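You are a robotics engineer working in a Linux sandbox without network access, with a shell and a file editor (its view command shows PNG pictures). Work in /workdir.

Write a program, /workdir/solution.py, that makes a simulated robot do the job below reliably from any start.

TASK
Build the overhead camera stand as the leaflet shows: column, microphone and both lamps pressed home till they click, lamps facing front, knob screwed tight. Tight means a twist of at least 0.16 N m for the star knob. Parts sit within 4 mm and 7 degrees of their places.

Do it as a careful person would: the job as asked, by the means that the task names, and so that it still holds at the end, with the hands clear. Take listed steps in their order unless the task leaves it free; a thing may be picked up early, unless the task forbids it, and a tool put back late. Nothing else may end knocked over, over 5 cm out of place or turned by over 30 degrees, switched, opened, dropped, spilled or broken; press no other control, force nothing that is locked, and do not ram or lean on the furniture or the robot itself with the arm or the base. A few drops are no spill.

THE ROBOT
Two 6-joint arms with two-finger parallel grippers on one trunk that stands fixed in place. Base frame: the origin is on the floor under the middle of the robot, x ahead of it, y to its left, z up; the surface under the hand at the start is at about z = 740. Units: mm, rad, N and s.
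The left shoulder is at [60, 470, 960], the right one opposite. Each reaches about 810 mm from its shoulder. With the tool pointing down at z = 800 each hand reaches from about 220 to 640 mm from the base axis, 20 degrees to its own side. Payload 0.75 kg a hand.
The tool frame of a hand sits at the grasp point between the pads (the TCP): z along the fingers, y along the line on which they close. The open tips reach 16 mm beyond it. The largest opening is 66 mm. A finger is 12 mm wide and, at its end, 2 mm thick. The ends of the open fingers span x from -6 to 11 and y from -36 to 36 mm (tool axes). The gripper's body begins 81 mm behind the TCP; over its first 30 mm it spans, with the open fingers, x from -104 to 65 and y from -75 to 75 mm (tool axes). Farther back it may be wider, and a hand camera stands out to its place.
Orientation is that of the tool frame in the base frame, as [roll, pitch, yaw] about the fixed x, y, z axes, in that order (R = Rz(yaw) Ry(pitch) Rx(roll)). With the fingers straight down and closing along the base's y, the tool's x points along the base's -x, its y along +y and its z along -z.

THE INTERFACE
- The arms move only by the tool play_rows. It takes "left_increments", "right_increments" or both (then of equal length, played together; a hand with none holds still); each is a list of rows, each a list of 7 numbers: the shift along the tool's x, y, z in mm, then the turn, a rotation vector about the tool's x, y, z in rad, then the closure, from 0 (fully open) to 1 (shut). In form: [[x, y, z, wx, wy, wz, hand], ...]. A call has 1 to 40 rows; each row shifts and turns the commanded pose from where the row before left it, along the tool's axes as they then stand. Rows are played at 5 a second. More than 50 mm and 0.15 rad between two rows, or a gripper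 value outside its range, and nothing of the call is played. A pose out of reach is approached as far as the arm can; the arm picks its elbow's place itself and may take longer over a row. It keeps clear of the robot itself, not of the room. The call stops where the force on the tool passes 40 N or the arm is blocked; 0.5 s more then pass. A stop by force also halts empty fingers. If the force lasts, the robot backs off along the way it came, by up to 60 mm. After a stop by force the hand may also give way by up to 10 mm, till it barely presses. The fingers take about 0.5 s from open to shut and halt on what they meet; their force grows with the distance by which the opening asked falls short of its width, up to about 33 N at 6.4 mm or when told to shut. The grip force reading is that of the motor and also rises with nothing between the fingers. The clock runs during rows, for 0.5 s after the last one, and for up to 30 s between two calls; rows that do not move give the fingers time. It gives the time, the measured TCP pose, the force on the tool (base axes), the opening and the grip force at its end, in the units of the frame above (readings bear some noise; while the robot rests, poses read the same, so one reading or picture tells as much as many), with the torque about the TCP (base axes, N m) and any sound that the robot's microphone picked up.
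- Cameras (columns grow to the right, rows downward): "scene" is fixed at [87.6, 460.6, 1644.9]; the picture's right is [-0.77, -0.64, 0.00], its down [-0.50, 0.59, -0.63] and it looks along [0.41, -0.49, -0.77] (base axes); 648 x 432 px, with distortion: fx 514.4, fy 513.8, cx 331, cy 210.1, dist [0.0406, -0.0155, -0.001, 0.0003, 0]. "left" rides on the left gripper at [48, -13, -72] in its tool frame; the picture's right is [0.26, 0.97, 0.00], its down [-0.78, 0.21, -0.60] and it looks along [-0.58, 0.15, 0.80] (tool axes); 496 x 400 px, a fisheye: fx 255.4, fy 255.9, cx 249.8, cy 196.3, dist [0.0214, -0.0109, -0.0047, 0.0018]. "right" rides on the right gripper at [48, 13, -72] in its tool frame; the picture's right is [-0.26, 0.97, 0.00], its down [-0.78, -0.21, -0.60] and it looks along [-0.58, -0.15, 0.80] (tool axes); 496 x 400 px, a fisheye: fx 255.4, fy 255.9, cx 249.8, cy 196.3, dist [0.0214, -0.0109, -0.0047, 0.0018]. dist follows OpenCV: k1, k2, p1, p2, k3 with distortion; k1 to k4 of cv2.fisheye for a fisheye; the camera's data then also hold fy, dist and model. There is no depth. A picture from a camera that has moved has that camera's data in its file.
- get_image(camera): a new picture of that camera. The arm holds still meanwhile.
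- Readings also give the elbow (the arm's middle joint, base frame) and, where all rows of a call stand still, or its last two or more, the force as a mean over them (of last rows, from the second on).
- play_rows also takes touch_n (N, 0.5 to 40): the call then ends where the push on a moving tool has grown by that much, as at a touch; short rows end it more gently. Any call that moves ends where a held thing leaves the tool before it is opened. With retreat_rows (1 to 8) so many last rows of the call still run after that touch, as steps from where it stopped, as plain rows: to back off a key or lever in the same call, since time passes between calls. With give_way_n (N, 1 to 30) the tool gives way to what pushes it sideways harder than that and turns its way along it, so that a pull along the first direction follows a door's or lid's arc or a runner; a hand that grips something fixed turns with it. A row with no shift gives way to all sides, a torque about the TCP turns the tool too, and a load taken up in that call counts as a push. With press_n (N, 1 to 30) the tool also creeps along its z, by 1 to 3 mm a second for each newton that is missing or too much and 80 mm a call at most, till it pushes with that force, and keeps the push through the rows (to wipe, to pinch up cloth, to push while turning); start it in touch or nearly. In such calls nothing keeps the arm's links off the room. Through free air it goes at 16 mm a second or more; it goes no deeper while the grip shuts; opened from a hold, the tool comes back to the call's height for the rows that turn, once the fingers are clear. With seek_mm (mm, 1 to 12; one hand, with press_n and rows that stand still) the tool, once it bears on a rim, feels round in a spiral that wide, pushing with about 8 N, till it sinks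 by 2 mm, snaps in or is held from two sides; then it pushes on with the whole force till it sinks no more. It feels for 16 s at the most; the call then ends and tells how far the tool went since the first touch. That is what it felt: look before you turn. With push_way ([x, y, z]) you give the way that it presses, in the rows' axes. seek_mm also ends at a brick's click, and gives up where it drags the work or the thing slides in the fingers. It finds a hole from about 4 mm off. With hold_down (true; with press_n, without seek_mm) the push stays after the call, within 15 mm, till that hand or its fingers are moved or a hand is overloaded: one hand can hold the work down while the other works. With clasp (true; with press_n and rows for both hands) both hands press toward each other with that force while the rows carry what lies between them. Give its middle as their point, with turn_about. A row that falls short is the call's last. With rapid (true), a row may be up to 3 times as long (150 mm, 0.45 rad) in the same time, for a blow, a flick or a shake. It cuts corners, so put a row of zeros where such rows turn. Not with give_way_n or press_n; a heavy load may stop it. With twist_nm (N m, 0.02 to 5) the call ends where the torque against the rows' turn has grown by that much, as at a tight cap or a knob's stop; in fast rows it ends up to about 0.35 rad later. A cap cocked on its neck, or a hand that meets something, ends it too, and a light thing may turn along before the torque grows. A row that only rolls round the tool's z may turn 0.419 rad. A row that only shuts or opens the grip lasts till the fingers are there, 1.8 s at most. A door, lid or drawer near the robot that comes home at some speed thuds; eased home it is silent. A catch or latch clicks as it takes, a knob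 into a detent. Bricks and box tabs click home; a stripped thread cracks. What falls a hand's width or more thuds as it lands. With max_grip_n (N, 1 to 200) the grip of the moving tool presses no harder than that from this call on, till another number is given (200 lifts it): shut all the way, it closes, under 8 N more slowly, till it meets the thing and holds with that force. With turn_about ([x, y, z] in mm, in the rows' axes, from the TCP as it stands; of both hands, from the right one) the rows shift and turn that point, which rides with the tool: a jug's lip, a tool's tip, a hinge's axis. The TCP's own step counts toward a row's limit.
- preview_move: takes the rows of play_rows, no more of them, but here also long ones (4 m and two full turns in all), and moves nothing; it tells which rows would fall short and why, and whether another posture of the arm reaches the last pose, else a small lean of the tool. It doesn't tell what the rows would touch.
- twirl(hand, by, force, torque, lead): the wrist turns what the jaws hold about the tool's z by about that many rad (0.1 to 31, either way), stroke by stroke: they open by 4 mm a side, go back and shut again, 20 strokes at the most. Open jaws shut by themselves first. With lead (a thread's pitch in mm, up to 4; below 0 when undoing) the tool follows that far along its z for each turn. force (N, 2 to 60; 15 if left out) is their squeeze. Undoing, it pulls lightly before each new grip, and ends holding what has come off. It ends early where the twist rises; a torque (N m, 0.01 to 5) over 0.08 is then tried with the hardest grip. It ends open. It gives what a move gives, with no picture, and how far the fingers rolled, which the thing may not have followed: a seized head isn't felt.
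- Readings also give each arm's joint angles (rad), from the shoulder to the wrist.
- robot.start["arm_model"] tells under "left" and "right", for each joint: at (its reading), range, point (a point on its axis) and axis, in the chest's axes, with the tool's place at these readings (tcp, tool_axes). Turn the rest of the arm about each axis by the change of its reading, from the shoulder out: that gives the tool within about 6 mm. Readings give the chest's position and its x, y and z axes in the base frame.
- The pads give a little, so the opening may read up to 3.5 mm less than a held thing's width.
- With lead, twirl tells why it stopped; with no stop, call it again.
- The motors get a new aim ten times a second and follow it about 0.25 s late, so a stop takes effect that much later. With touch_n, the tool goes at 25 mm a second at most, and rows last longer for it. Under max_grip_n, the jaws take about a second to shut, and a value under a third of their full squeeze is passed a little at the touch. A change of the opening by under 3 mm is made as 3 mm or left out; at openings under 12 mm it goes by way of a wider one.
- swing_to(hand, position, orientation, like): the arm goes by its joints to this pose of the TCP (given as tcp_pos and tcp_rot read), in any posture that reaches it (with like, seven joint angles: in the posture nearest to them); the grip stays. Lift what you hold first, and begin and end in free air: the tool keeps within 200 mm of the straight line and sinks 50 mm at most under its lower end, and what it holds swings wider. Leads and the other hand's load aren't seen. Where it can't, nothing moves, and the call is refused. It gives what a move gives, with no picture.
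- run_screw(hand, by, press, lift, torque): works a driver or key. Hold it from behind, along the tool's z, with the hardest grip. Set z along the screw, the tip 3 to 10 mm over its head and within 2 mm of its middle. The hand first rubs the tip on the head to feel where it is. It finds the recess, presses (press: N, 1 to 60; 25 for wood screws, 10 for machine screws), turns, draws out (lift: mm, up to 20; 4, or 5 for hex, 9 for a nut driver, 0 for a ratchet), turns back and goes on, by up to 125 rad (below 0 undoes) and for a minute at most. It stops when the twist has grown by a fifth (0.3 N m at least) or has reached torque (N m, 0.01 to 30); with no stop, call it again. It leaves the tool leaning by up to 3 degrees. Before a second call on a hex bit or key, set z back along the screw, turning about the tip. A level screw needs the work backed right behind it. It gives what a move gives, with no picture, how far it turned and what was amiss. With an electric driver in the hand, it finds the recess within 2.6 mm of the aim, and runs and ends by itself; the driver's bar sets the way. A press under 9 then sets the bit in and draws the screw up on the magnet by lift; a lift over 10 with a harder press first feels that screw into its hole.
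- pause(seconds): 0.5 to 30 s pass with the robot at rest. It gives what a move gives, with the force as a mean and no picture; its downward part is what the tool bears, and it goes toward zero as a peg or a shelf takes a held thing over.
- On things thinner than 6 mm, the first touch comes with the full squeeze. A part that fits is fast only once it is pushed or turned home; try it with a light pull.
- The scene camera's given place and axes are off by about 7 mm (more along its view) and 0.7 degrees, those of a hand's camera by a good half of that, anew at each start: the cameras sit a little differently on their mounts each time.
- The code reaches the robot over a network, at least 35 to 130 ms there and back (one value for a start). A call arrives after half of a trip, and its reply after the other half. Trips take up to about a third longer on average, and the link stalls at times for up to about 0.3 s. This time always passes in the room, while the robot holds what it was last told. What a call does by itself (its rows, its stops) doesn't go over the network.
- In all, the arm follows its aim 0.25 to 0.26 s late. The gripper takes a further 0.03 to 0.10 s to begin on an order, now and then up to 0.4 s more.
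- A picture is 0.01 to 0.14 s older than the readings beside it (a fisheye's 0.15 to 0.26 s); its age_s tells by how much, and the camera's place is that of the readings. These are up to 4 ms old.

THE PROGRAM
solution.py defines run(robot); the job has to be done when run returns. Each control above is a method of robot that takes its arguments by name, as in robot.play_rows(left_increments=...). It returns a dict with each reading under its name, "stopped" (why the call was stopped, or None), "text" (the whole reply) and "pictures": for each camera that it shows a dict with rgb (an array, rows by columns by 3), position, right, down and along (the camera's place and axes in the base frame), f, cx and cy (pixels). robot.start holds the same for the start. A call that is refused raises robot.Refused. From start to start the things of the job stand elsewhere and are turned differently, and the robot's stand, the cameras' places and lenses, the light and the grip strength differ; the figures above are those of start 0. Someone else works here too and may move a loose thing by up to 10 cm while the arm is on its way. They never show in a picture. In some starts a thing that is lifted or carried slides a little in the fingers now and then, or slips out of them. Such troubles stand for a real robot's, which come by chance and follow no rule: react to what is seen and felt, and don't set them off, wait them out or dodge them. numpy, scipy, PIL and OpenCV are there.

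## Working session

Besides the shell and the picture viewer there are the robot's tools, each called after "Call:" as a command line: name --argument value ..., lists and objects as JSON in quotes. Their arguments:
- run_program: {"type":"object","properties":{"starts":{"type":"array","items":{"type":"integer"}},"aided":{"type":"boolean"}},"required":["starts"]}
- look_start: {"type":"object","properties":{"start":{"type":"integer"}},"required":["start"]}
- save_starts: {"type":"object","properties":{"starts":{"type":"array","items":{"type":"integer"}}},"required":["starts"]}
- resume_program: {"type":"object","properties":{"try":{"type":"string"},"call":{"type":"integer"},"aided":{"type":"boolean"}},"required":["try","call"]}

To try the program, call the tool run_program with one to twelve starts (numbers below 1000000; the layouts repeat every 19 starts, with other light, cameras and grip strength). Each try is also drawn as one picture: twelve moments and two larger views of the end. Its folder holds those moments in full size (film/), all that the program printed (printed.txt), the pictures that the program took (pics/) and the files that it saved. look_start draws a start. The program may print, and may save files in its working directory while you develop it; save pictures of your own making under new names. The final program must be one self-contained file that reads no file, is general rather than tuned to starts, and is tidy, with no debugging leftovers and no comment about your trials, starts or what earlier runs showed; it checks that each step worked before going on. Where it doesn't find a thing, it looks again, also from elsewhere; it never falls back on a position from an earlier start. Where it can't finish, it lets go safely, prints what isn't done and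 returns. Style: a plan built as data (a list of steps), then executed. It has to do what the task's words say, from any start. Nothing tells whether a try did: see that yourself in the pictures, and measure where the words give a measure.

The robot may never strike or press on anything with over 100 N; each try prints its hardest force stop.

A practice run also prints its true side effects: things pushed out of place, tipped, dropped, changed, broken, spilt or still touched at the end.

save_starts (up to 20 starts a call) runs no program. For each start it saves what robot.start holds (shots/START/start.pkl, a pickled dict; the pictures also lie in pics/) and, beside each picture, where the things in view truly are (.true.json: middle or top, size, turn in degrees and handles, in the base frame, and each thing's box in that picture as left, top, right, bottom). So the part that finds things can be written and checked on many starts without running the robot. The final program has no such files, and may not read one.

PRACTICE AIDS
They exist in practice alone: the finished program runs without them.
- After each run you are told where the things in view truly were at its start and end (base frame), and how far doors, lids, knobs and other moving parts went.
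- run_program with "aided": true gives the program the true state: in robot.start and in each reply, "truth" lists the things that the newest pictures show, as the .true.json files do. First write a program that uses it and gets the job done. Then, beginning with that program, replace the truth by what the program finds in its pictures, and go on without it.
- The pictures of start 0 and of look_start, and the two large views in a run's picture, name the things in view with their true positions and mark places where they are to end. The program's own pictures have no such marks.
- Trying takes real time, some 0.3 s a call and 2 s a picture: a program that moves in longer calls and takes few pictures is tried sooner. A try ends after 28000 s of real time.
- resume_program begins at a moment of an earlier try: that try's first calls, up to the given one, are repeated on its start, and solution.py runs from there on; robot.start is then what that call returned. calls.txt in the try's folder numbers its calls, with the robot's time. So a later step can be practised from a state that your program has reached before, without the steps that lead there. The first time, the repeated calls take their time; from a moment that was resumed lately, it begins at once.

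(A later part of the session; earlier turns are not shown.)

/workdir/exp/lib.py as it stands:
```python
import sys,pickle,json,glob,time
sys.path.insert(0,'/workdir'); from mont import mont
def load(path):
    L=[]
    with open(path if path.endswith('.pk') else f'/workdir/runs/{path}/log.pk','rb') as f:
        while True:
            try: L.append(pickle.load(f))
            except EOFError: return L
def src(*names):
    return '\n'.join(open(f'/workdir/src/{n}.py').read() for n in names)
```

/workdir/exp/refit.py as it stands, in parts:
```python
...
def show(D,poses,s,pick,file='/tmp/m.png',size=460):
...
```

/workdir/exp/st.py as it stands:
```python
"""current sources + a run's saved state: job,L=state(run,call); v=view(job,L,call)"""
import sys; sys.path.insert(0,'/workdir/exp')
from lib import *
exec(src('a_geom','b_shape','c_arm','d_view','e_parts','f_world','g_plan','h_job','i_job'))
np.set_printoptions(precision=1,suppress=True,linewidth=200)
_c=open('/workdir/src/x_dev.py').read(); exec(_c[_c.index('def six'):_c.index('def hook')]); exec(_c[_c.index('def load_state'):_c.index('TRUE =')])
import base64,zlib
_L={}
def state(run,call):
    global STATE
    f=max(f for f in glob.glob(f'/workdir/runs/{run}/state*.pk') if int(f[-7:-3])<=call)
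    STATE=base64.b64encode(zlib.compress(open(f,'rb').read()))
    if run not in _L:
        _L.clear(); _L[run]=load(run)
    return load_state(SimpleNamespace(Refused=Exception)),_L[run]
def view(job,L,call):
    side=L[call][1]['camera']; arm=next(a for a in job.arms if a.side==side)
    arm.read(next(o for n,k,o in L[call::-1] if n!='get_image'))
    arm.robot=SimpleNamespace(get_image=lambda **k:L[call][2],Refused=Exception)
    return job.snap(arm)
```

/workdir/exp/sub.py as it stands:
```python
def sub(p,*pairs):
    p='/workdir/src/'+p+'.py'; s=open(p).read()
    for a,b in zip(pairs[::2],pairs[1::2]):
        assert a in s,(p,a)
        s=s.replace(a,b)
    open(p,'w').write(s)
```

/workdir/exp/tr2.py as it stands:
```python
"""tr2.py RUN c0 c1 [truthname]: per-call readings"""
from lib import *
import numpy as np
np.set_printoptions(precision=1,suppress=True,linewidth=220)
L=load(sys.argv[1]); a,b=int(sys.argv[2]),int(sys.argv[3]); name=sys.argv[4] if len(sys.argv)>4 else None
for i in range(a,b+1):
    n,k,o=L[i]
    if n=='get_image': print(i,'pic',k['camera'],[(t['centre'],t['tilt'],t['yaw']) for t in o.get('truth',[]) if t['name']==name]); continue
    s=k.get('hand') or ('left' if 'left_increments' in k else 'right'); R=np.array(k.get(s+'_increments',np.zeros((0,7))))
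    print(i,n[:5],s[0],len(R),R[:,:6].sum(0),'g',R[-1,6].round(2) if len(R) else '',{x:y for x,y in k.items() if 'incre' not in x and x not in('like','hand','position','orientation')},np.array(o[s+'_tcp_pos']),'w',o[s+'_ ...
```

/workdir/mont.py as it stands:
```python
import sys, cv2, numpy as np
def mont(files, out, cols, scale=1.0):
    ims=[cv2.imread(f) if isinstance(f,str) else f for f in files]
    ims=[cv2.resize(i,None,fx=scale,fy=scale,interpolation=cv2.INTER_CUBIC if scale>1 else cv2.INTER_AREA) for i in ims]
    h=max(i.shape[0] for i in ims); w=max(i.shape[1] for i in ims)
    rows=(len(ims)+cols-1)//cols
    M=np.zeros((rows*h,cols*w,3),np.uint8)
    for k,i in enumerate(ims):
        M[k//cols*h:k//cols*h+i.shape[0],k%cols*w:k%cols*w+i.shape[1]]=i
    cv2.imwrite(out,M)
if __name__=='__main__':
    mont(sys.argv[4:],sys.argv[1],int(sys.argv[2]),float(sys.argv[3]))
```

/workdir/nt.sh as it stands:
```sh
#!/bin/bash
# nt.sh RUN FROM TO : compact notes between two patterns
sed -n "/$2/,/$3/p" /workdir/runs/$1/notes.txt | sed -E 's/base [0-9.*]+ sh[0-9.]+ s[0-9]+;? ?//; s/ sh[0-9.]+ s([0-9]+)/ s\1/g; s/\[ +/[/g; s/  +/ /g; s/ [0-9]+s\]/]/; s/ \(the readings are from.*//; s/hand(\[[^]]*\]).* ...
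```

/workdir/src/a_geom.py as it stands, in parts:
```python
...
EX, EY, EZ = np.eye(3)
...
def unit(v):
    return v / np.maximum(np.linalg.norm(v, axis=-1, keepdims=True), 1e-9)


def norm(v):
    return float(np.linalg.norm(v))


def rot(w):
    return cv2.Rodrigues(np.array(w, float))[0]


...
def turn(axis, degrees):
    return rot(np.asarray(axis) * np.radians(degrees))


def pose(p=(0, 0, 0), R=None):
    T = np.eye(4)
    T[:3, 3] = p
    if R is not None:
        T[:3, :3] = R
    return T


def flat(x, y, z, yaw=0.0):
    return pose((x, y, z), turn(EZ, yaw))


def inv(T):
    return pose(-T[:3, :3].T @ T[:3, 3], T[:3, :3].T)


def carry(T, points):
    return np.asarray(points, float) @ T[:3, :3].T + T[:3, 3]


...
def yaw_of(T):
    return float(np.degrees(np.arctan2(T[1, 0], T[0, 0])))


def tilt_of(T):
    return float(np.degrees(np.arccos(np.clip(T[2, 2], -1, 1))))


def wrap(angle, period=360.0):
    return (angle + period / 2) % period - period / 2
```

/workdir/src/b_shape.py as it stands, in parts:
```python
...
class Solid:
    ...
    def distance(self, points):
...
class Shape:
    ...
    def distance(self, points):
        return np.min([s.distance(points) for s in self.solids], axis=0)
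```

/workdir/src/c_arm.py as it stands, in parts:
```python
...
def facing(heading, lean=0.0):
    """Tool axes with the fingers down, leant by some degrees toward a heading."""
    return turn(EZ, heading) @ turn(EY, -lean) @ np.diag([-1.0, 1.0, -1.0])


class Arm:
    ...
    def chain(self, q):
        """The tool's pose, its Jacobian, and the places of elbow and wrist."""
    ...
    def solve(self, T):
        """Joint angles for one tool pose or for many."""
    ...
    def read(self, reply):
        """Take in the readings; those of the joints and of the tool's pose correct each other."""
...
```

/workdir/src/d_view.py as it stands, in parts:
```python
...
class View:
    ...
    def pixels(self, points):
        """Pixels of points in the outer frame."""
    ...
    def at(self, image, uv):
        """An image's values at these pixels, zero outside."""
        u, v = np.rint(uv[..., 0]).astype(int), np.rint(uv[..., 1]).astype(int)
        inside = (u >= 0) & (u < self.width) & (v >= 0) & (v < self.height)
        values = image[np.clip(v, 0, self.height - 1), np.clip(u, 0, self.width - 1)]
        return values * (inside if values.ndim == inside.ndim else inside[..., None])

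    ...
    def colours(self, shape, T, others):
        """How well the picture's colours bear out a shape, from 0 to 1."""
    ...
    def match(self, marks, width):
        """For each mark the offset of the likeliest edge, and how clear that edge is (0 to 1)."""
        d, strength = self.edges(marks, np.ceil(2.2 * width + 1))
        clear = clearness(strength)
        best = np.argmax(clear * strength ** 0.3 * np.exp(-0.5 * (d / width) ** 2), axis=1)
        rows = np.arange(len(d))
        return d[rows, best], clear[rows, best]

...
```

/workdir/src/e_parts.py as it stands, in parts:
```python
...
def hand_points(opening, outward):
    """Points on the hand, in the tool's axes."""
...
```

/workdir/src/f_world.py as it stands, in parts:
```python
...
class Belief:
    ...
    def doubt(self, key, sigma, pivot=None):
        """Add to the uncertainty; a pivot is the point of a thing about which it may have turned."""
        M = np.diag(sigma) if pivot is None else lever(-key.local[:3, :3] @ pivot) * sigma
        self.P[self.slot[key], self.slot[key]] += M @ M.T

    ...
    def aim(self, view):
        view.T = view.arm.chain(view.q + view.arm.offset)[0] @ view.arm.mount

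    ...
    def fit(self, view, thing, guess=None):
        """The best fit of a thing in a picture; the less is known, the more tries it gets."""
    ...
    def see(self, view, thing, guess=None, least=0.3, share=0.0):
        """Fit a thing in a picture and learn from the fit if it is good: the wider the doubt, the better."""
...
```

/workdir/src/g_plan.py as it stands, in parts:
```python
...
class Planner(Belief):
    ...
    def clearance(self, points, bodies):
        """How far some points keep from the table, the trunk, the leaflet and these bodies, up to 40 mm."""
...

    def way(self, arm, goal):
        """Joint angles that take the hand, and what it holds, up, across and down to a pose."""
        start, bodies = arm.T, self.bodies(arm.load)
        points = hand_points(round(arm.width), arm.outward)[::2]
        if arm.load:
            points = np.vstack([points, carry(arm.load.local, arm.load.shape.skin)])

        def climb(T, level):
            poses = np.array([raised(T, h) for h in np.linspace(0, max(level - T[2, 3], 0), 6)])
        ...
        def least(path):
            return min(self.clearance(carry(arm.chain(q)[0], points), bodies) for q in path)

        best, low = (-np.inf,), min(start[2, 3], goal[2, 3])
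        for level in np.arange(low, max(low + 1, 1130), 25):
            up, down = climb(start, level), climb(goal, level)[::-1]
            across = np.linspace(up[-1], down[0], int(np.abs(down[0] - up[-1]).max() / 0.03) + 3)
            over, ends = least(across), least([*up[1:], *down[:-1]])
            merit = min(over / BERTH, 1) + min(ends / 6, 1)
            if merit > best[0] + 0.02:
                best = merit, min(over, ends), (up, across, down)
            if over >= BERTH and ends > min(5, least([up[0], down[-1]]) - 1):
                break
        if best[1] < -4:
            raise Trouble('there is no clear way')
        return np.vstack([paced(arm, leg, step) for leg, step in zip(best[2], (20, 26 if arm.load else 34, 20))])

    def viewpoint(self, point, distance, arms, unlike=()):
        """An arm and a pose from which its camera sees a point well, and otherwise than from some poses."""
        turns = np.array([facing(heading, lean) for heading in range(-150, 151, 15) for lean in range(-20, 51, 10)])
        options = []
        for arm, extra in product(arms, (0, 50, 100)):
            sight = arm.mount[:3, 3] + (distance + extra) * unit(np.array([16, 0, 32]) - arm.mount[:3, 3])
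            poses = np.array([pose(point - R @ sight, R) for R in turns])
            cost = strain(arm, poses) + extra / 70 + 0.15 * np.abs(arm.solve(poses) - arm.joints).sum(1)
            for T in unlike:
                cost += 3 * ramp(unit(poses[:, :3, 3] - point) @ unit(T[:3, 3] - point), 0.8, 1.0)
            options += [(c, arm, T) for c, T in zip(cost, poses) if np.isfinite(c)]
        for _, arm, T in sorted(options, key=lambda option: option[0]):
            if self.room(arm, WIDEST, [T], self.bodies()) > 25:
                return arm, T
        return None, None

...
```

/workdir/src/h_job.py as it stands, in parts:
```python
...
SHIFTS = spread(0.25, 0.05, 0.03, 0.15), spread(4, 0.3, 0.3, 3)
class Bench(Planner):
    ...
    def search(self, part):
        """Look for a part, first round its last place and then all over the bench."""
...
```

```bash
cd /workdir/exp; python3 tr2.py 017_start47 208 220 'little lamp' | cut -c1-260; cd ..; grep -n "^\[21[0-9]" runs/017_start47/notes.txt | cut -c1-200; sed -n 210,222p runs/017_start47/calls.txt | cut -c1-200
```

```text
208 play_ l 2 [-10.7  -2.  -12.4   0.   -0.   -0. ] g 1.0 {} [ 335.4 -101.6  856.3] w 35.1 F [ 0.7 -3.6  0. ]   [([364.0, 51.0, 843.0], 1, -99.0), ([339.0, -103.0, 847.0], 2, -99.0)]
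209 pic left [([364.0, 51.0, 843.0], 1, -99.0), ([339.0, -103.0, 847.0], 2, -99.0)]
210 play_ l 2 [-0.7 -0.1 -0.4 -0.  -0.   0. ] g 1.0 {} [ 335.5 -101.6  856.3] w 35.1 F [ 0.8 -2.2 -1. ]   [([364.0, 51.0, 843.0], 1, -99.0), ([339.0, -103.0, 847.0], 2, -99.0)]
211 play_ l 3 [0. 0. 0. 0. 0. 0.] g 0.3 {} [ 335.9 -101.2  857.2] w 46.2 F [-2.6  4.9  0. ]   [([364.0, 50.0, 844.0], 0, -99.0), ([339.0, -104.0, 845.0], 0, -99.0)]
212 play_ l 8 [ -5.1  -1.4 -42.8   0.   -0.   -0. ] g 0.3 {} [319.4 -98.6 883.2] w 46.2 F [ 3.4 -9.1 -1.2]   [([364.0, 50.0, 844.0], 0, -99.0), ([339.0, -104.0, 845.0], 0, -99.0)]
213 play_ l 3 [0. 0. 0. 0. 0. 0.] g 0.0 {} [319.4 -98.6 883.2] w 65.9 F [-0.4  0.6  0.9]   [([364.0, 50.0, 844.0], 0, -99.0), ([339.0, -104.0, 845.0], 0, -99.0)]
214 pic left [([364.0, 50.0, 844.0], 0, -99.0), ([339.0, -104.0, 845.0], 0, -99.0)]
215 play_ l 35 [  9.7 614.2 -19.5  -0.1   0.6  -0.1] g 0.0 {} [ 332.6  499.1 1027.4] w 65.9 F [3.  0.  1.1]   [([372.0, 62.0, 843.0], 1, -93.0), ([472.0, -81.0, 758.0], 90, 164.0)]
216 play_ r 23 [-211.1  380.4  132.    -0.     0.    -1. ] g 0.0 {} [338.9 -98.7 907.5] w 65.9 F [-2.6 -3.3 -0.3]   [([372.0, 62.0, 843.0], 1, -93.0), ([472.0, -81.0, 758.0], 90, 164.0)]
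217 pic right [([372.0, 62.0, 843.0], 1, -93.0), ([472.0, -81.0, 758.0], 90, 164.0)]
218 play_ r 3 [0. 0. 0. 0. 0. 0.] g 1.0 {} [339.4 -98.  907.4] w 0.0 F [-2.7 -4.2 -1.1]   [([372.0, 62.0, 843.0], 1, -93.0), ([472.0, -81.0, 758.0], 90, 164.0)]
219 play_ r 10 [-18.7 -18.2  21.2   0.    0.   -0.1] g 1.0 {} [362.7 -88.5 885.4] w 0.0 F [-4.1 -4.2  0.1]   [([372.0, 62.0, 843.0], 1, -93.0), ([472.0, -81.0, 758.0], 90, 164.0)]
220 play_ r 8 [ 9.   4.3 26.4 -0.   0.  -0. ] g 1.0 {} [357.8 -93.1 863.1] w 0.0 F [-1.  -0.5  0.4]   [([372.0, 62.0, 843.0], 1, -93.0), ([472.0, -81.0, 758.0], 90, 164.0)]
137:[214 423s] look l stand 0.77; lamp bar 0.71*0.96 s2
138:[214 423s]   choose right lamp 0.75 at[-0.   0.7  0.3] t0.3 y0.2
139:[214 423s] == do_press right lamp cpu 42
140:[217 436s] look r stand 0.58; right lamp NONE miss[0.  0.  1.5] t0.0 y0.0 ERR[  21.2 -108.1   89.3] tt90/1
210 417.5 s play_rows
211 418.7 s play_rows
212 420.9 s play_rows
213 422.8 s play_rows
214 422.9 s get_image
215 431.2 s play_rows
216 436.5 s play_rows
217 436.6 s get_image
218 438.8 s play_rows
219 441.4 s play_rows
220 443.6 s play_rows
221 445.2 s play_rows
222 446.8 s play_rows
```

```bash
cd /workdir/exp; cat > /tmp/p.py <<'E'
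from st import *
job,L=state('017_start47',214)
n,k,o=L[215]; print({a:b for a,b in k.items() if 'incre' not in a}); print(o['text'][:900])
arm=job.arms[0]; arm.read(L[213][2])
print('q',np.round(arm.q,2),'off',np.round(arm.offset,3),'lean',tilt_of(arm.T@pose(R=turn(EX,180))))
for i in (212,215,216):
    print(i,[(t['name'],t.get('middle'),t.get('turn')) for t in L[i][2]['truth'] if t['name'] in('camera stand base','square column','lamp bar')])
T=arm.T; pts=hand_points(66,1.0)
bodies=[(t.name,t.shape,t.T) for t in job.things if t.known and t.root is job.base]
for j,r in enumerate(k['left_increments'][:22]):
    T=T@pose(r[:3],rot(np.array(r[3:6])))
    q=arm.solve(T); _,_,el,wr=arm.chain(q)
    d=sorted((round(float(s.distance(carry(inv(U)@T,pts)).min()),1),nm) for nm,s,U in bodies)[:2]
    print(j,T[:3,3],'z',T[:3,2].round(2).tolist(),'wr',wr,'el',el,d)
E
PYTHONPATH=$PYTHONPATH:. python3 /tmp/p.py; cd ..; ls runs/017_start47/ | grep -E "v02[01]"; python3 mont.py tmp/m.jpg 3 1.2 runs/017_start47/v0214.jpg runs/017_start47/v0217.jpg runs/017_start47/v0239.jpg
```

```text
{}
clock: 431.2
left_tcp_pos: [332.6, 499.1, 1027.4]
left_tcp_rot: [-3.124, 0.0, 3.124]
left_wrist_force: [3.0, 0.0, 1.1]
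left_mean force: [3.83, 0.27, 0.86]
left_ft_torque: [0.05, -0.06, 0.0]
left_grip_width: 65.9
left_grip_force: 0.1
left_joint angles: [-0.119, -0.271, 0.0, 1.969, 0.017, 1.447, -0.14]
left_elbow: [37.0, 467.0, 1265.0]
right_tcp_pos: [330.5, -499.7, 1030.6]
right_tcp_rot: [3.129, 0.023, 3.107]
right_wrist_force: [0.7, 0.9, 0.0]
right_mean force: [-0.23, -0.1, 0.22]
right_ft_torque: [0.01, 0.01, -0.03]
right_grip_width: 65.9
right_grip_force: 0.1
right_joint angles: [-0.119, -0.295, 0.0, 1.979, 0.014, 1.435, -0.087]
right_elbow: [29.9, -466.1, 1264.0]
left joints allow a turn about the tool's z of: [2.793, -3.142]
chest position: [0.1, 0.0, 960.0]
chest axes: [[1.0, 0.0, 0.0], [0.0, 1.0, 0.0], [0.0, 0.0, 1.0]]
q [-1.3  0.9  0.8  0.5  1.2 -1.3] off [-0. -0.  0.  0.  0. -0.] lean 32.72956160962246
212 [('camera stand base', None, None), ('lamp bar', None, None), ('square column', None, None)]
215 [('camera stand base', None, None), ('lamp bar', None, None), ('square column', None, None)]
216 [('camera stand base', None, None), ('lamp bar', None, None), ('square column', None, None)]
0 [ 319.  -101.   892.7] z [0.53, -0.11, -0.84] wr [ 212.1  -78.6 1060.1] el [ 132.7  207.9 1099.9] [(16.4, 'right lamp'), (22.3, 'column')]
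1 [ 318.8 -100.9  901.6] z [0.53, -0.11, -0.84] wr [ 212.   -78.5 1068.9] el [ 132.4  208.9 1101.9] [(22.8, 'right lamp'), (25.6, 'column')]
2 [ 318.6 -100.8  910.4] z [0.53, -0.11, -0.84] wr [ 211.8  -78.3 1077.8] el [ 132.1  209.8 1103.7] [(29.0, 'column'), (30.4, 'right lamp')]
3 [ 318.5 -100.7  914.1] z [0.53, -0.11, -0.84] wr [ 211.7  -78.2 1081.4] el [ 132.   210.1 1104.3] [(30.0, 'column'), (33.7, 'right lamp')]
4 [322.5 -95.7 910.6] z [0.53, -0.1, -0.84] wr [ 216.3  -76.1 1078.7] el [ 134.1  211.2 1105.2] [(23.3, 'column'), (30.9, 'right lamp')]
5 [327.7 -91.1 912.6] z [0.53, -0.09, -0.84] wr [ 222.   -72.9 1081.1] el [ 136.6  213.5 1107.9] [(17.9, 'column'), (31.1, 'right lamp')]
6 [336.  -83.3 915.8] z [0.53, -0.08, -0.85] wr [ 231.1  -67.4 1085.1] el [ 140.5  217.3 1112.4] [(9.8, 'column'), (33.5, 'right lamp')]
7 [347.3 -72.2 920.3] z [0.52, -0.06, -0.85] wr [ 243.6  -59.4 1090.6] el [ 145.8  222.9 1118.5] [(1.0, 'column'), (37.6, 'right lamp')]
8 [361.  -57.7 925.9] z [0.51, -0.05, -0.86] wr [ 259.   -48.6 1097.5] el [ 152.   230.2 1126.1] [(3.5, 'column'), (43.0, 'right lamp')]
9 [376.4 -39.6 932.5] z [0.5, -0.02, -0.87] wr [ 276.7  -34.9 1105.6] el [ 159.   239.5 1135.1] [(26.0, 'column'), (54.4, 'right lamp')]
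10 [393.  -17.8 940. ] z [0.48, 0.0, -0.87] wr [ 296.1  -17.9 1114.8] el [ 166.1  250.8 1145.1] [(35.8, 'column'), (68.1, 'left lamp')]
11 [409.8   7.7 948.3] z [0.47, 0.03, -0.88] wr [ 316.5    2.6 1124.8] el [ 173.   264.2 1156.1] [(45.7, 'column'), (80.6, 'left lamp')]
12 [426.1  36.7 957. ] z [0.45, 0.05, -0.89] wr [ 337.    26.5 1135.6] el [ 179.   279.5 1167.6] [(63.6, 'column'), (92.8, 'left lamp')]
13 [441.   69.2 966.1] z [0.42, 0.08, -0.9] wr [ 356.9   54.  1146.7] el [ 183.7  296.7 1179.6] [(89.2, 'column'), (103.6, 'left lamp')]
14 [453.7 104.6 975.4] z [0.39, 0.1, -0.91] wr [ 375.3   84.7 1158.1] el [ 186.5  315.5 1191.7] [(115.8, 'left lamp'), (119.3, 'column')]
15 [463.3 142.3 984.5] z [0.36, 0.12, -0.93] wr [ 391.3  118.4 1169.3] el [ 186.9  335.3 1203.6] [(135.6, 'left lamp'), (152.5, 'column')]
16 [469.3 181.8 993.3] z [0.33, 0.14, -0.94] wr [ 404.2  154.5 1180.2] el [ 184.5  355.9 1215. ] [(161.4, 'left lamp'), (185.8, 'lamp bar')]
17 [ 471.2  221.9 1001.6] z [0.29, 0.15, -0.95] wr [ 413.3  192.3 1190.5] el [ 179.1  376.4 1225.7] [(190.1, 'left lamp'), (213.4, 'lamp bar')]
18 [ 468.9  261.9 1009.1] z [0.25, 0.16, -0.96] wr [ 418.4  230.8 1199.9] el [ 170.6  396.2 1235.5] [(220.3, 'left lamp'), (242.8, 'lamp bar')]
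19 [ 462.2  300.7 1015.6] z [0.22, 0.16, -0.96] wr [ 419.1  269.3 1208.2] el [ 159.2  414.6 1244. ] [(250.7, 'left lamp'), (272.3, 'lamp bar')]
20 [ 451.6  337.3 1021.1] z [0.18, 0.15, -0.97] wr [ 415.7  306.7 1215.2] el [ 145.   431.  1251.2] [(280.3, 'left lamp'), (301.1, 'lamp bar')]
21 [ 437.7  370.9 1025.3] z [0.15, 0.14, -0.98] wr [ 408.4  342.1 1220.9] el [ 128.9  444.8 1257. ] [(308.4, 'left lamp'), (328.3, 'lamp bar')]
v0202.jpg
v0204.jpg
v0206.jpg
v0209.jpg
v0214.jpg
v0217.jpg
```

View /workdir/tmp/m.jpg

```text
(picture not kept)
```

```bash
cd /workdir/exp; cat > /tmp/p.py <<'E'
from st import *
import inspect
job,L=state('017_start47',214)
arm=job.arms[0]; arm.read(L[213][2])
goal=pose((330, 500 * arm.outward, 1030), facing(0))
code=open('/workdir/src/g_plan.py').read()
import textwrap
c=textwrap.dedent(code[code.index('    def way('):code.index('    def viewpoint')]).replace("        if merit > best","        print(level,round(over,1),round(ends,1),round(least(up),1),round(least(down),1),arm.chain(up[-1])[0][:3,3],up[-1].round(2).tolist())\n        if merit > best")
exec(c)
P=way(job,arm,goal)
pts=hand_points(66,1.0)
for q in P[:14]:
    T=arm.chain(q)[0]; print(T[:3,3],round(job.clearance(carry(T,pts),job.bodies()),1))
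print(job.leaflet, [ (t.name,t.known) for t in job.things if not t.known])
E
PYTHONPATH=$PYTHONPATH:. python3 /tmp/p.py
```

```text
885.8554959209578 9.2 15.4 15.4 40.0 [318.  -98.7 885.9] [-1.3, 0.91, 0.81, 0.55, 1.2, -1.3]
910.8554959209578 32.7 17.5 15.4 40.0 [318.  -98.7 910.9] [-1.3, 0.89, 0.76, 0.54, 1.26, -1.26]
[318.  -98.7 889.5] 16.8
[318.  -98.7 898.4] 22.3
[318.  -98.7 907.2] 26.3
[318.  -98.7 910.9] 27.4
[319.7 -97.2 911.5] 26.0
[325.  -92.7 913.5] 20.5
[333.6 -85.1 916.7] 12.7
[345.2 -74.3 921.1] 3.0
[359.3 -60.1 926.7] 2.6
[375.2 -42.4 933.2] 24.5
[392.4 -20.9 940.7] 37.7
[410.    4.3 948.8] 40.0
[427.2  33.1 957.5] 40.0
[443.1  65.4 966.5] 40.0
[548.4  50.4] []
```

```bash
cd /workdir/exp; cat > /tmp/e.py <<'E'
from sub import sub
sub('g_plan',"hand_points(round(arm.width), arm.outward)[::2]","hand_points(round(arm.width), arm.outward)")
E
PYTHONPATH=$PYTHONPATH:. python3 /tmp/e.py; grep -n "::2\]" ../src/[a-i]_*.py
cat > /tmp/p.py <<'E'
from st import *
L=load('017_start47'); ims=[]
job,L=state('017_start47',243)
for i in range(239,len(L)):
    if L[i][0]!='get_image' or 257<i<428: continue
    job,L=state('017_start47',i); v=view(job,L,i); job.aim(v)
    t=[t for t in L[i][2]['truth'] if t['name']=='little lamp']
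    for x in t:
        m=np.array(x.get('middle_mm',x.get('middle',[0,0,0]))) if 0 else None
    if i==239: print(t)
    p=job.parts['right lamp']
    if not p.known: continue
    if p.parent in job.arms: p.parent=v.arm
    u=v.pixels(p.middle); d=norm(p.middle-v.T[:3,3]); r=int(255*34/d)+4
    im=cv2.getRectSubPix(v.rgb,(2*r,2*r),(float(u[0]),float(u[1])))
    im=cv2.resize(im,(240,240),interpolation=cv2.INTER_CUBIC)[...,::-1]
    im=(255*(im/255.)**0.6).astype(np.uint8).copy(); cv2.putText(im,f'{i} {d:.0f}',(3,14),0,0.5,(0,0,255))
    ims.append(im)
ims=ims[:24]; ims+=[ims[0]*0]*(-len(ims)%8)
cv2.imwrite('/workdir/tmp/m.jpg',np.vstack([np.hstack(ims[i:i+8]) for i in range(0,len(ims),8)]))
E
PYTHONPATH=$PYTHONPATH:. python3 /tmp/p.py | cut -c1-700; cd ..; ./nt.sh 017_start47 'would not go in' 'zzzz' 150 | head -50
```

```text
[{'name': 'little lamp', 'centre': [372.0, 62.0, 844.0], 'size': [36.0, 28.0, 36.0], 'yaw': -93.0, 'tilt': 0, 'foot_top_z': [826.0, 862.0]}, {'name': 'little lamp', 'centre': [472.0, -81.0, 758.0], 'size': [36.0, 28.0, 36.0], 'yaw': 164.0, 'tilt': 90, 'foot_top_z': [740.0, 776.0]}]
[421] TROUBLE the right lamp would not go in 
[421] == recover cpu 82
[423] look r stand 0.63; right lamp 0.70*0.94 s0 h[3.1 -1.2 9.5]
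[424] set_down short [-1.3 0.2 -2.3] F [-4. -4.2 1.6] miss [-19.5 118.6 -85.7]
[429] look r stand 0.71; right lamp 0.77*0.94 s1
[429] == do_press right lamp cpu 84
[431] look r stand 0.88; right lamp 0.75*0.96 s0
[434] look r stand 0.63; right lamp 0.74*0.94 s0
[436] took right lamp right cost 0.5 w36 c[0 0 22] open52 lean 8/8 read w35.1 [480.6 -80.1 741.5] t0.8 y-43.9
[437] do_fit short [0. -0.4 2.2] F [-0.4 0.1 -3. ] miss [-27.7 120.4 -54.5]
[438] look r stand 0.58; right lamp 0.72*0.94 s4 h[6.6 -0.5 25.2]
[439] < play_rows heard: thud stopped in row 16 (right hand): the held thing left the tool; the commanded pose is now the measured one
[439] TROUBLE the right lamp slipped out 
[439] == recover cpu 86
[439] == do_press right lamp cpu 86
[439] SEARCH right lamp
[443] look r stand 0.87
[446] look l stand 0.83
[446] choose right lamp 0.82 [556.4 10.5 754.9] t90.7 y-51.0
[448] look l 
[451] look r 
[451] choose right lamp 0.75 [556.2 10.5 755.2] t90.9 y-51.0
[451] SEARCH right lamp
[453] look r stand 0.78
[456] look l stand 0.82
[456] choose right lamp 0.8 [556.1 10.5 754.9] t91.0 y-50.6
[458] look l 
[461] look r 
[461] choose right lamp 0.76 [556.3 10.6 754.9] t90.8 y-51.1
[461] TROUBLE the right lamp cannot be gripped 
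[461] == recover cpu 94
[461] == do_press right lamp cpu 94
[461] SEARCH right lamp
[463] look r stand 0.80
[466] look l stand 0.82
[466] choose right lamp 0.8 [556.2 10.5 754.9] t91.0 y-50.7
[468] look l 
[471] look r 
[471] choose right lamp 0.77 [556.1 10.7 754.9] t90.9 y-50.7
[471] TROUBLE the right lamp cannot be gripped 
[471] == recover cpu 97
[471] == park cpu 97
[472] == park cpu 98
[473] END
```

View /workdir/tmp/m.jpg

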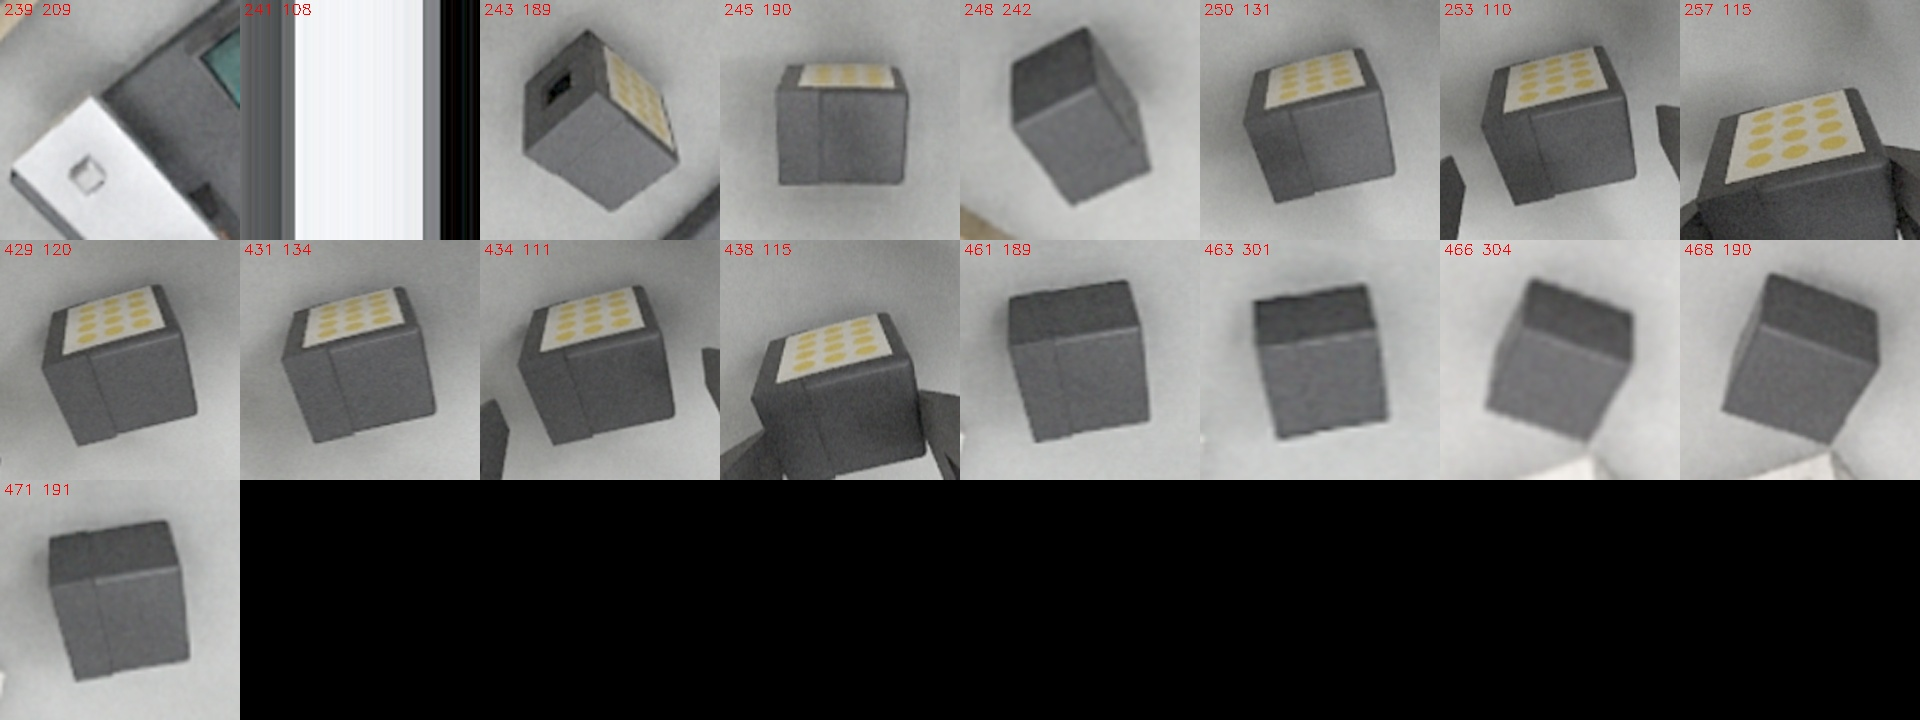

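```bash
cd /workdir; python3 - <<'E'
import glob,re,numpy as np
for f in sorted(glob.glob('runs/01[4-7]_*/notes.txt')):
    L=open(f).read().split('\n'); cur=None; hs=[]
    def flush():
        if cur and hs:
            H=np.array([h for _,h in hs]); d=np.abs(H-[3,0,9]).max()
            if d>4.0 or slip: print(f[5:16],cur,'SLIP' if slip else '',' '.join(f'{c}:{h}' for c,h in hs[:5]),slip or '')
        elif cur and slip: print(f[5:16],cur,'SLIP nolook',slip)
    slip=None
    for l in L:
        m=re.match(r'\[(\d+) (\d+)s\]\s+took (\D+?) (left|right) ',l)
        if m: flush(); cur=f'{m[3]}@{m[1]}/{m[2]}s'; hs=[]; slip=None
        m=re.search(r'^\[(\d+) (\d+)s\].* h\[([^\]]*)\]',l)
        if m: hs.append((m[2],[float(x) for x in m[3].split()]))
        m=re.match(r'\[(\d+) (\d+)s\].*left the tool',l)
        if m: slip=f'@{m[1]}/{m[2]}s '+(re.search(r'row \d+',l) or [''])[0]
    flush()
E
```

```text
014_start17 knob@277/523s  525:[1.2, -0.2, 5.8] 534:[1.2, -0.1, 5.8] 535:[1.5, 0.3, 5.0] 544:[1.6, 0.2, 4.8] 
014_start9/ battery@61/128s  131:[2.6, -0.3, 10.7] 138:[4.7, 0.7, 7.8] 140:[4.8, 0.5, 8.3] 154:[4.8, 0.5, 8.4] 157:[4.7, 0.4, 8.4] 
014_start9/ column@144/298s  300:[3.4, 0.2, 8.3] 308:[3.4, 0.0, 8.1] 310:[3.4, 0.0, 8.1] 325:[5.6, -1.4, 3.4] 
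014_start9/ knob@341/674s  676:[1.8, 0.1, 9.0] 684:[1.8, 0.1, 7.4] 686:[1.7, 0.1, 7.5] 700:[5.7, 0.6, 6.0] 704:[5.7, 0.8, 5.9] 
015_start29 knob@339/631s SLIP 633:[3.4, 0.2, 9.6] 642:[3.4, 0.1, 9.6] 644:[3.4, 0.1, 9.6] 647:[3.4, 0.1, 9.6] @625/1391s row 3
015_start7/ battery@93/180s  182:[2.3, -0.1, 9.4] 190:[4.1, 1.4, 8.6] 192:[3.8, 1.1, 13.8] 194:[4.0, 2.6, 9.8] 195:[4.3, 2.1, 11.0] 
015_start7/ counterweight@434/843s  845:[2.5, 0.1, 9.2] 862:[5.8, 0.1, 15.8] 863:[5.7, 0.1, 15.9] 869:[5.7, 0.1, 15.9] 
016_start12 left lamp@166/321s  323:[3.5, -0.0, 14.3] 330:[3.4, -0.0, 14.6] 332:[3.4, -0.0, 14.7] 336:[3.4, -0.0, 14.7] 
016_start12 long spacer@229/427s  429:[3.6, 0.1, 9.3] 438:[3.5, 0.1, 13.5] 440:[3.5, 0.1, 13.6] 450:[3.6, 0.0, 13.6] 
016_start14 camera@513/1027s  1030:[2.9, 0.2, 8.5] 1039:[3.0, 0.2, 13.3] 1041:[3.0, 0.2, 13.2] 1047:[3.0, 0.2, 13.3] 
016_start34 camera@491/998s SLIP 1000:[2.9, 0.0, 9.1] @494/1004s row 14
016_start39 battery@86/158s  160:[3.7, -0.0, 10.1] 167:[3.8, -0.1, 9.6] 169:[4.0, -0.2, 9.0] 184:[4.7, 0.1, 14.7] 
016_start39 lamp bar@173/337s SLIP 339:[2.2, 0.1, 9.1] @176/341s row 6
016_start39 lamp bar@189/371s  373:[2.7, 0.1, 9.3] 382:[8.3, 0.1, 18.6] 384:[8.3, 0.1, 18.6] 396:[8.4, 0.0, 18.5] 
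016_start39 camera@541/1068s SLIP nolook @542/1069s row 7
016_start42 column@84/163s  165:[3.6, -0.2, 9.8] 173:[15.5, -1.5, 26.9] 175:[16.4, -1.7, 28.7] 201:[15.1, -0.3, 30.0] 
016_start42 camera@457/905s  907:[3.4, 0.3, 7.5] 918:[3.6, 0.3, 14.7] 920:[3.6, 0.3, 14.7] 924:[3.6, 0.3, 14.7] 
017_start43 long spacer@328/806s  808:[4.8, 0.1, 13.3] 817:[4.8, 0.1, 13.6] 820:[4.8, 0.1, 13.7] 833:[4.8, 0.2, 13.7] 
017_start43 camera@529/1201s SLIP 1203:[2.8, -0.0, 8.7] @532/1206s row 7
017_start45 battery@60/123s  126:[2.6, 0.0, 9.6] 133:[3.6, 0.8, 6.9] 135:[3.1, 1.3, 4.6] 157:[3.5, 0.5, 8.3] 
017_start47 short spacer@118/247s  249:[3.6, 0.1, 9.3] 257:[4.4, 0.2, 12.3] 260:[4.4, 0.2, 12.3] 272:[5.3, -0.1, 13.4] 
017_start47 right lamp@436/940s SLIP 942:[6.6, -0.5, 25.2] @439/947s row 16
017_start51 left lamp@164/310s  312:[2.0, 0.1, 16.0] 319:[2.1, -0.0, 23.0] 321:[2.1, -0.0, 23.0] 329:[2.1, -0.0, 23.0] 
017_start52 battery@104/209s  212:[3.4, -0.2, 8.0] 223:[6.4, 0.1, 17.1] 226:[6.4, 0.0, 17.1] 240:[6.5, -0.1, 17.0] 243:[6.4, -0.0, 17.0] 
017_start53 counterweight@412/846s  849:[7.2, -0.2, 8.6] 859:[7.3, -0.1, 8.5] 861:[7.4, -0.1, 8.4] 866:[7.4, -0.1, 8.3] 
```

```bash
cd /workdir; ./nt.sh 017_start43 'do_fit right lamp' 'do_press right lamp' 130 | head -75
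```

```text
[208] == do_fit right lamp cpu 39
[211] look l right lamp 0.86*0.68 s2
[214] look l stand 0.59; right lamp NONE
[214] SEARCH right lamp
[216] look l stand 0.66
[219] look r stand 0.85
[219] choose right lamp 0.76 [386.5 193.1 757.8] t0.9 y-90.9
[222] look l 
[224] look l stand 0.68
[224] choose right lamp 0.75 [386.5 193.3 757.9] t0.9 y-90.3
[226] look l right lamp 0.86*0.68 s1
[229] look l stand 0.58; right lamp NONE
[229] SEARCH right lamp
[231] look l stand 0.67
[234] look r stand 0.86
[234] choose right lamp 0.75 [386.4 193. 758. ] t0.8 y-90.8
[237] look l 
[239] look l stand 0.69
[239] choose right lamp 0.76 [386.4 193.2 757.5] t0.7 y-90.5
[241] look l right lamp 0.86*0.67 s1
[244] look l stand 0.57; right lamp NONE
[244] SEARCH right lamp
[246] look l stand 0.68
[249] look r stand 0.85
[249] choose right lamp 0.73 [386.4 192.9 758. ] t0.9 y-90.9
[252] look l 
[254] look l stand 0.70
[254] choose right lamp 0.78 [386.2 192.9 757.4] t0.5 y-90.4
[256] look l right lamp 0.88*0.68 s2
[259] look l stand 0.57; right lamp NONE
[259] SEARCH right lamp
[261] look l stand 0.68
[264] look r stand 0.86
[264] choose right lamp 0.74 [386.3 193. 758. ] t0.8 y-90.6
[267] look l 
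[269] look l stand 0.70
[269] choose right lamp 0.78 [386.2 193.1 757.2] t0.5 y-90.5
[269] TROUBLE the right lamp could not be taken 
[269] == recover cpu 57
[269] == do_fit right lamp cpu 57
[271] look l right lamp 0.86*0.67 s2
[274] look l stand 0.59; right lamp NONE
[274] SEARCH right lamp
[276] look l stand 0.68
[279] look r stand 0.85
[279] choose right lamp 0.75 [386.5 192.8 757.9] t0.7 y-91.1
[282] look l 
[284] look l stand 0.79
[284] choose right lamp 0.77 [386.4 192.8 758. ] t0.7 y-90.4
[286] look l right lamp 0.96*0.90 s1
[289] look l right lamp 0.98*0.97 s1
[291] took right lamp left cost 5.3 w28 c[0 0 22] open44 lean 24/24 read w26.9 [386.3 192.9 757.8] t0.8 y-90.3
[292] do_fit short [2.1 1.1 3.7] F [-0.9 -0.2 -3.1]
[293] look l right lamp 0.99*0.98 s1 h[2.8 0.1 8.3]
[296] look l stand 0.72; right lamp 0.93*0.97 s0 miss[-1.3 0.1 19.9] t1.4 y-0.2 ERR[0.5 -0.5 -1. ] tt1/2 h[2.7 0.2 8.3]; lamp bar 
[298] look l stand 0.74; right lamp 0.95*0.96 s0 miss[-1.1 -1. 9. ] t1.4 y-0.3 ERR[-0.6 -0.5 -1.8] tt2/2 h[2.7 0.2 8.3]; lamp bar 
[299] work_in short [-1.3 -0.3 -0.8] F [0.6 0.1 8.6] miss [-0.4 1.3 0.8]
[301] look l stand 0.77; right lamp 0.97*0.96 s0 miss[-0.6 0.4 1. ] t0.4 y-0.4 ERR[-0.1 0. -2. ] tt2/2 h[2.7 0.2 8.3]; lamp bar 0.
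[306] look l stand 0.78; lamp bar 0.78*0.96 s2
[306] choose right lamp 0.64 at[0.8 1.5 7.7] t1.0 y-0.3
[309] look r stand 0.56; lamp bar 0.62*0.76 s2
[309] choose right lamp 0.74 at[0. 0.4 -0.7] t0.4 y-0.0
[309] == do_press right lamp cpu 65
```

```bash
cd /workdir; python3 mont.py tmp/m.jpg 4 1.0 runs/017_start43/v0211.jpg runs/017_start43/v0214.jpg runs/017_start43/v0289.jpg runs/017_start43/v0306.jpg; cd exp; cat > /tmp/p.py <<'E'
from st import *
job,L=state('017_start43',211)
p=job.parts['right lamp']
for c in (211,214):
    v=view(job,L,c); job.doubt(p,SHIFTS[0]); f=job.fit(v,p); print(c,p.told,yaw_of(p.T),{k:round(x,2) for k,x in vars(f).items() if isinstance(x,float)})
    print([np.round(v.colours(p.shape,T,[]),2) for T in (f.T,f.T@flat(0,0,0,180))])
    job.see(v,p)
cv2.imwrite('/workdir/tmp/o.jpg',np.hstack([v.rgb[...,::-1]]+[np.dstack([v.paints[k]]*3) for k in ('dark','light')]))
E
PYTHONPATH=$PYTHONPATH:. python3 /tmp/p.py
```

```text
211 True -89.94209781623415 {'edges': 0.88, 'agree': 0.68, 'spill': 0.05, 'score': 0.6, 'share': np.float64(1.0), 'count': 137.2, 'surprise': 2.75, 'doubt': np.float64(1.5)}
[array([0.7, 0.1]), array([0.8, 0.1])]
214 True 90.01501586430597 {'edges': 0.51, 'agree': 0.45, 'spill': 0.47, 'score': 0.23, 'share': np.float64(1.0), 'count': 136.2, 'surprise': 1.4, 'doubt': np.float64(1.35)}
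[array([0.5, 0.5]), array([1. , 0.5])]
```

View /workdir/tmp/m.jpg

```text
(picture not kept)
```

View /workdir/tmp/o.jpg

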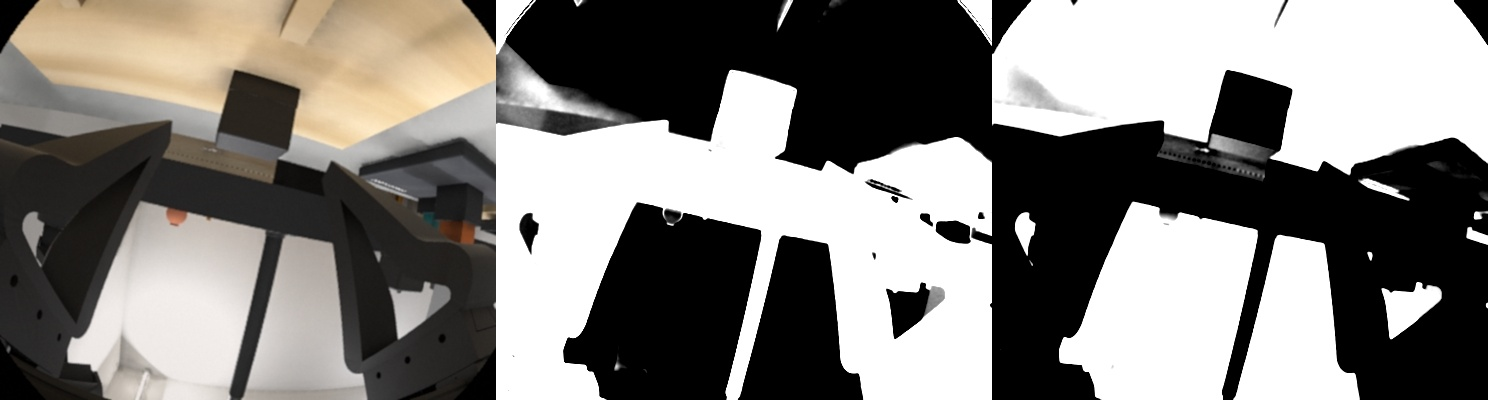

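```bash
cd /workdir/exp; cat > /tmp/e.py <<'E'
from sub import sub
sub('d_view',
'''    def hidden(self, points''',
'''    def contrast(self, face, inner, outer, bodies):
        """By how much, as a logarithm, a square round the middle of a face is lighter than the darker part of a
        frame round it; nan where the face doesn't show. The face's z points outward, the frame has two half widths."""
        square = np.array([(x, y, 0) for x, y in product(np.linspace(-1, 1, 5), repeat=2)])
        points = carry(face, np.vstack([square * inner, square[np.abs(square).max(1) == 1] * (*outer, 0)]))
        uv, sight = self.pixels(points), self.T[:3, 3] - face[:3, 3]
        shown = (self.at(self.free, uv) > 0) & ~self.hidden(points, bodies)
        light = np.where(shown, np.log(self.at(self.smooth, uv)[:, :2].mean(1) + 2), np.nan)
        if unit(sight) @ face[:3, 2] < max(0.3, norm(sight) / 750) or min(shown[:25].mean(), shown[25:].mean()) < 0.5:
            return np.nan
        return float(np.nanmean(light[:25]) - np.nanpercentile(light[25:], 30))

    def hidden(self, points''')
E
PYTHONPATH=$PYTHONPATH:. python3 /tmp/e.py; cat > bench_lamp.py <<'E'
"""contrast of lamp faces over logged pictures"""
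from st import *
import re
out=[]
for run in sys.argv[1:]:
    T=open(f'/workdir/runs/{run}/notes.txt').read()
    c0=int(re.search(r'\[(\d+) \d+s\] == do_fit battery',T)[1]); m=re.search(r'\[(\d+) \d+s\] == do_fit boom',T); 
    job,L=state(run,c0); c1=int(m[1]) if m else len(L)
    for i in range(6,c1):
        if L[i][0]!='get_image': continue
        tr=[t for t in L[i][2]['truth'] if t['name']=='little lamp']
        if not tr: continue
        job,L=state(run,max(i,c0 if i<25 else i)); v=view(job,L,i)
        for p in (job.parts['left lamp'],job.parts['right lamp']):
            if not p.known or p.root in job.arms or (p.parent in job.arms and p.parent is not v.arm): continue
            t=min(tr,key=lambda t:norm(p.middle-t['centre']))
            if norm(p.middle-t['centre'])>25: continue
            job.doubt(p,SHIFTS[0]*3); f=job.fit(v,p)
            if not f or f.edges<0.45: continue
            P=f.T
            if t['tilt']<20 and abs(wrap(yaw_of(P)-t['yaw']))>90: P=P@flat(0,0,0,180)
            oth=job.bodies(p); d=norm(p.middle-v.T[:3,3])
            for nm,F in (('front',pose((0,-14,18.1),turn(EX,90))),('back',pose((0,14,18.1),turn(EX,-90)))):
                c=v.contrast(P@F,10,(16.3,16.3),oth)
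                if np.isfinite(c): out.append((nm,run,i,d,c,t['tilt']))
            for k in range(4):
                F=pose((0,0,18.1))@pose(R=turn(EY,90*k))@pose((0,0,-18),turn(EX,180))
                c=v.contrast(P@F,2.5,(11,9),oth)
                if np.isfinite(c): out.append(('end',run,i,d,c,t['tilt']))
import pickle; pickle.dump(out,open(f'/workdir/tmp/lamp_{sys.argv[1]}.pk','wb'))
E
(OMP_NUM_THREADS=1 timeout 560 python3 bench_lamp.py 017_start43 017_start44 017_start45 017_start46 017_start47 017_start48 & OMP_NUM_THREADS=1 timeout 560 python3 bench_lamp.py 017_start49 017_start50 017_start51 017_start52 017_start53 017_start54; wait); cat > /tmp/s.py <<'E'
import pickle,glob,numpy as np
O=sum((pickle.load(open(f,'rb')) for f in glob.glob('/workdir/tmp/lamp_0*.pk')),[])
for nm in('front','back','end'):
    for lo,hi in((0,170),(170,280),(280,900)):
        c=[o[4] for o in O if o[0]==nm and lo<o[3]<=hi]
        if c: print(nm,lo,len(c),np.round(np.percentile(c,[0,3,10,50,90,97,100]),2))
print(sorted([(round(o[4],2),o[1][-2:],o[2],int(o[3])) for o in O if o[0]=='front'])[:10])
print(sorted([(round(o[4],2),o[1][-2:],o[2],int(o[3])) for o in O if o[0]=='back'])[-10:])
print(sorted([(round(o[4],2),o[1][-2:],o[2],int(o[3])) for o in O if o[0]=='end'])[:10])
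E
python3 /tmp/s.py
```

```text
front 0 37 [1.09 1.11 1.13 1.34 1.66 1.82 1.84]
front 170 28 [0.56 0.75 0.88 0.99 1.23 1.33 1.34]
front 280 8 [-0.05  0.09  0.41  0.68  1.08  1.12  1.14]
back 0 16 [-0.19 -0.15 -0.09  0.03  0.06  0.07  0.07]
back 170 4 [-0.01 -0.01 -0.01 -0.    0.06  0.08  0.08]
back 280 3 [-0.06 -0.06 -0.05 -0.05  0.02  0.03  0.04]
end 0 241 [-0.03 -0.01  0.    0.04  0.15  0.2   0.31]
end 170 207 [-1.39 -0.01  0.    0.03  0.1   0.12  0.17]
end 280 318 [-0.03 -0.01 -0.    0.04  0.14  0.17  0.98]
[(-0.05, '48', 169, 283), (0.56, '52', 217, 266), (0.61, '44', 20, 330), (0.63, '51', 20, 312), (0.64, '51', 20, 325), (0.72, '52', 222, 290), (0.79, '53', 185, 267), (0.83, '53', 197, 258), (0.9, '49', 180, 266), (0.93, '52', 185, 311)]
[(0.03, '45', 146, 100), (0.03, '54', 143, 102), (0.04, '43', 229, 140), (0.04, '45', 143, 121), (0.04, '47', 243, 293), (0.05, '43', 156, 114), (0.06, '43', 214, 139), (0.07, '53', 151, 132), (0.07, '53', 154, 113), (0.08, '47', 245, 232)]
[(-1.39, '47', 243, 188), (-0.05, '47', 245, 190), (-0.03, '45', 114, 415), (-0.03, '45', 168, 136), (-0.03, '46', 182, 130), (-0.03, '47', 164, 141), (-0.03, '54', 198, 134), (-0.02, '45', 79, 438), (-0.02, '45', 106, 414), (-0.02, '47', 22, 259)]
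```

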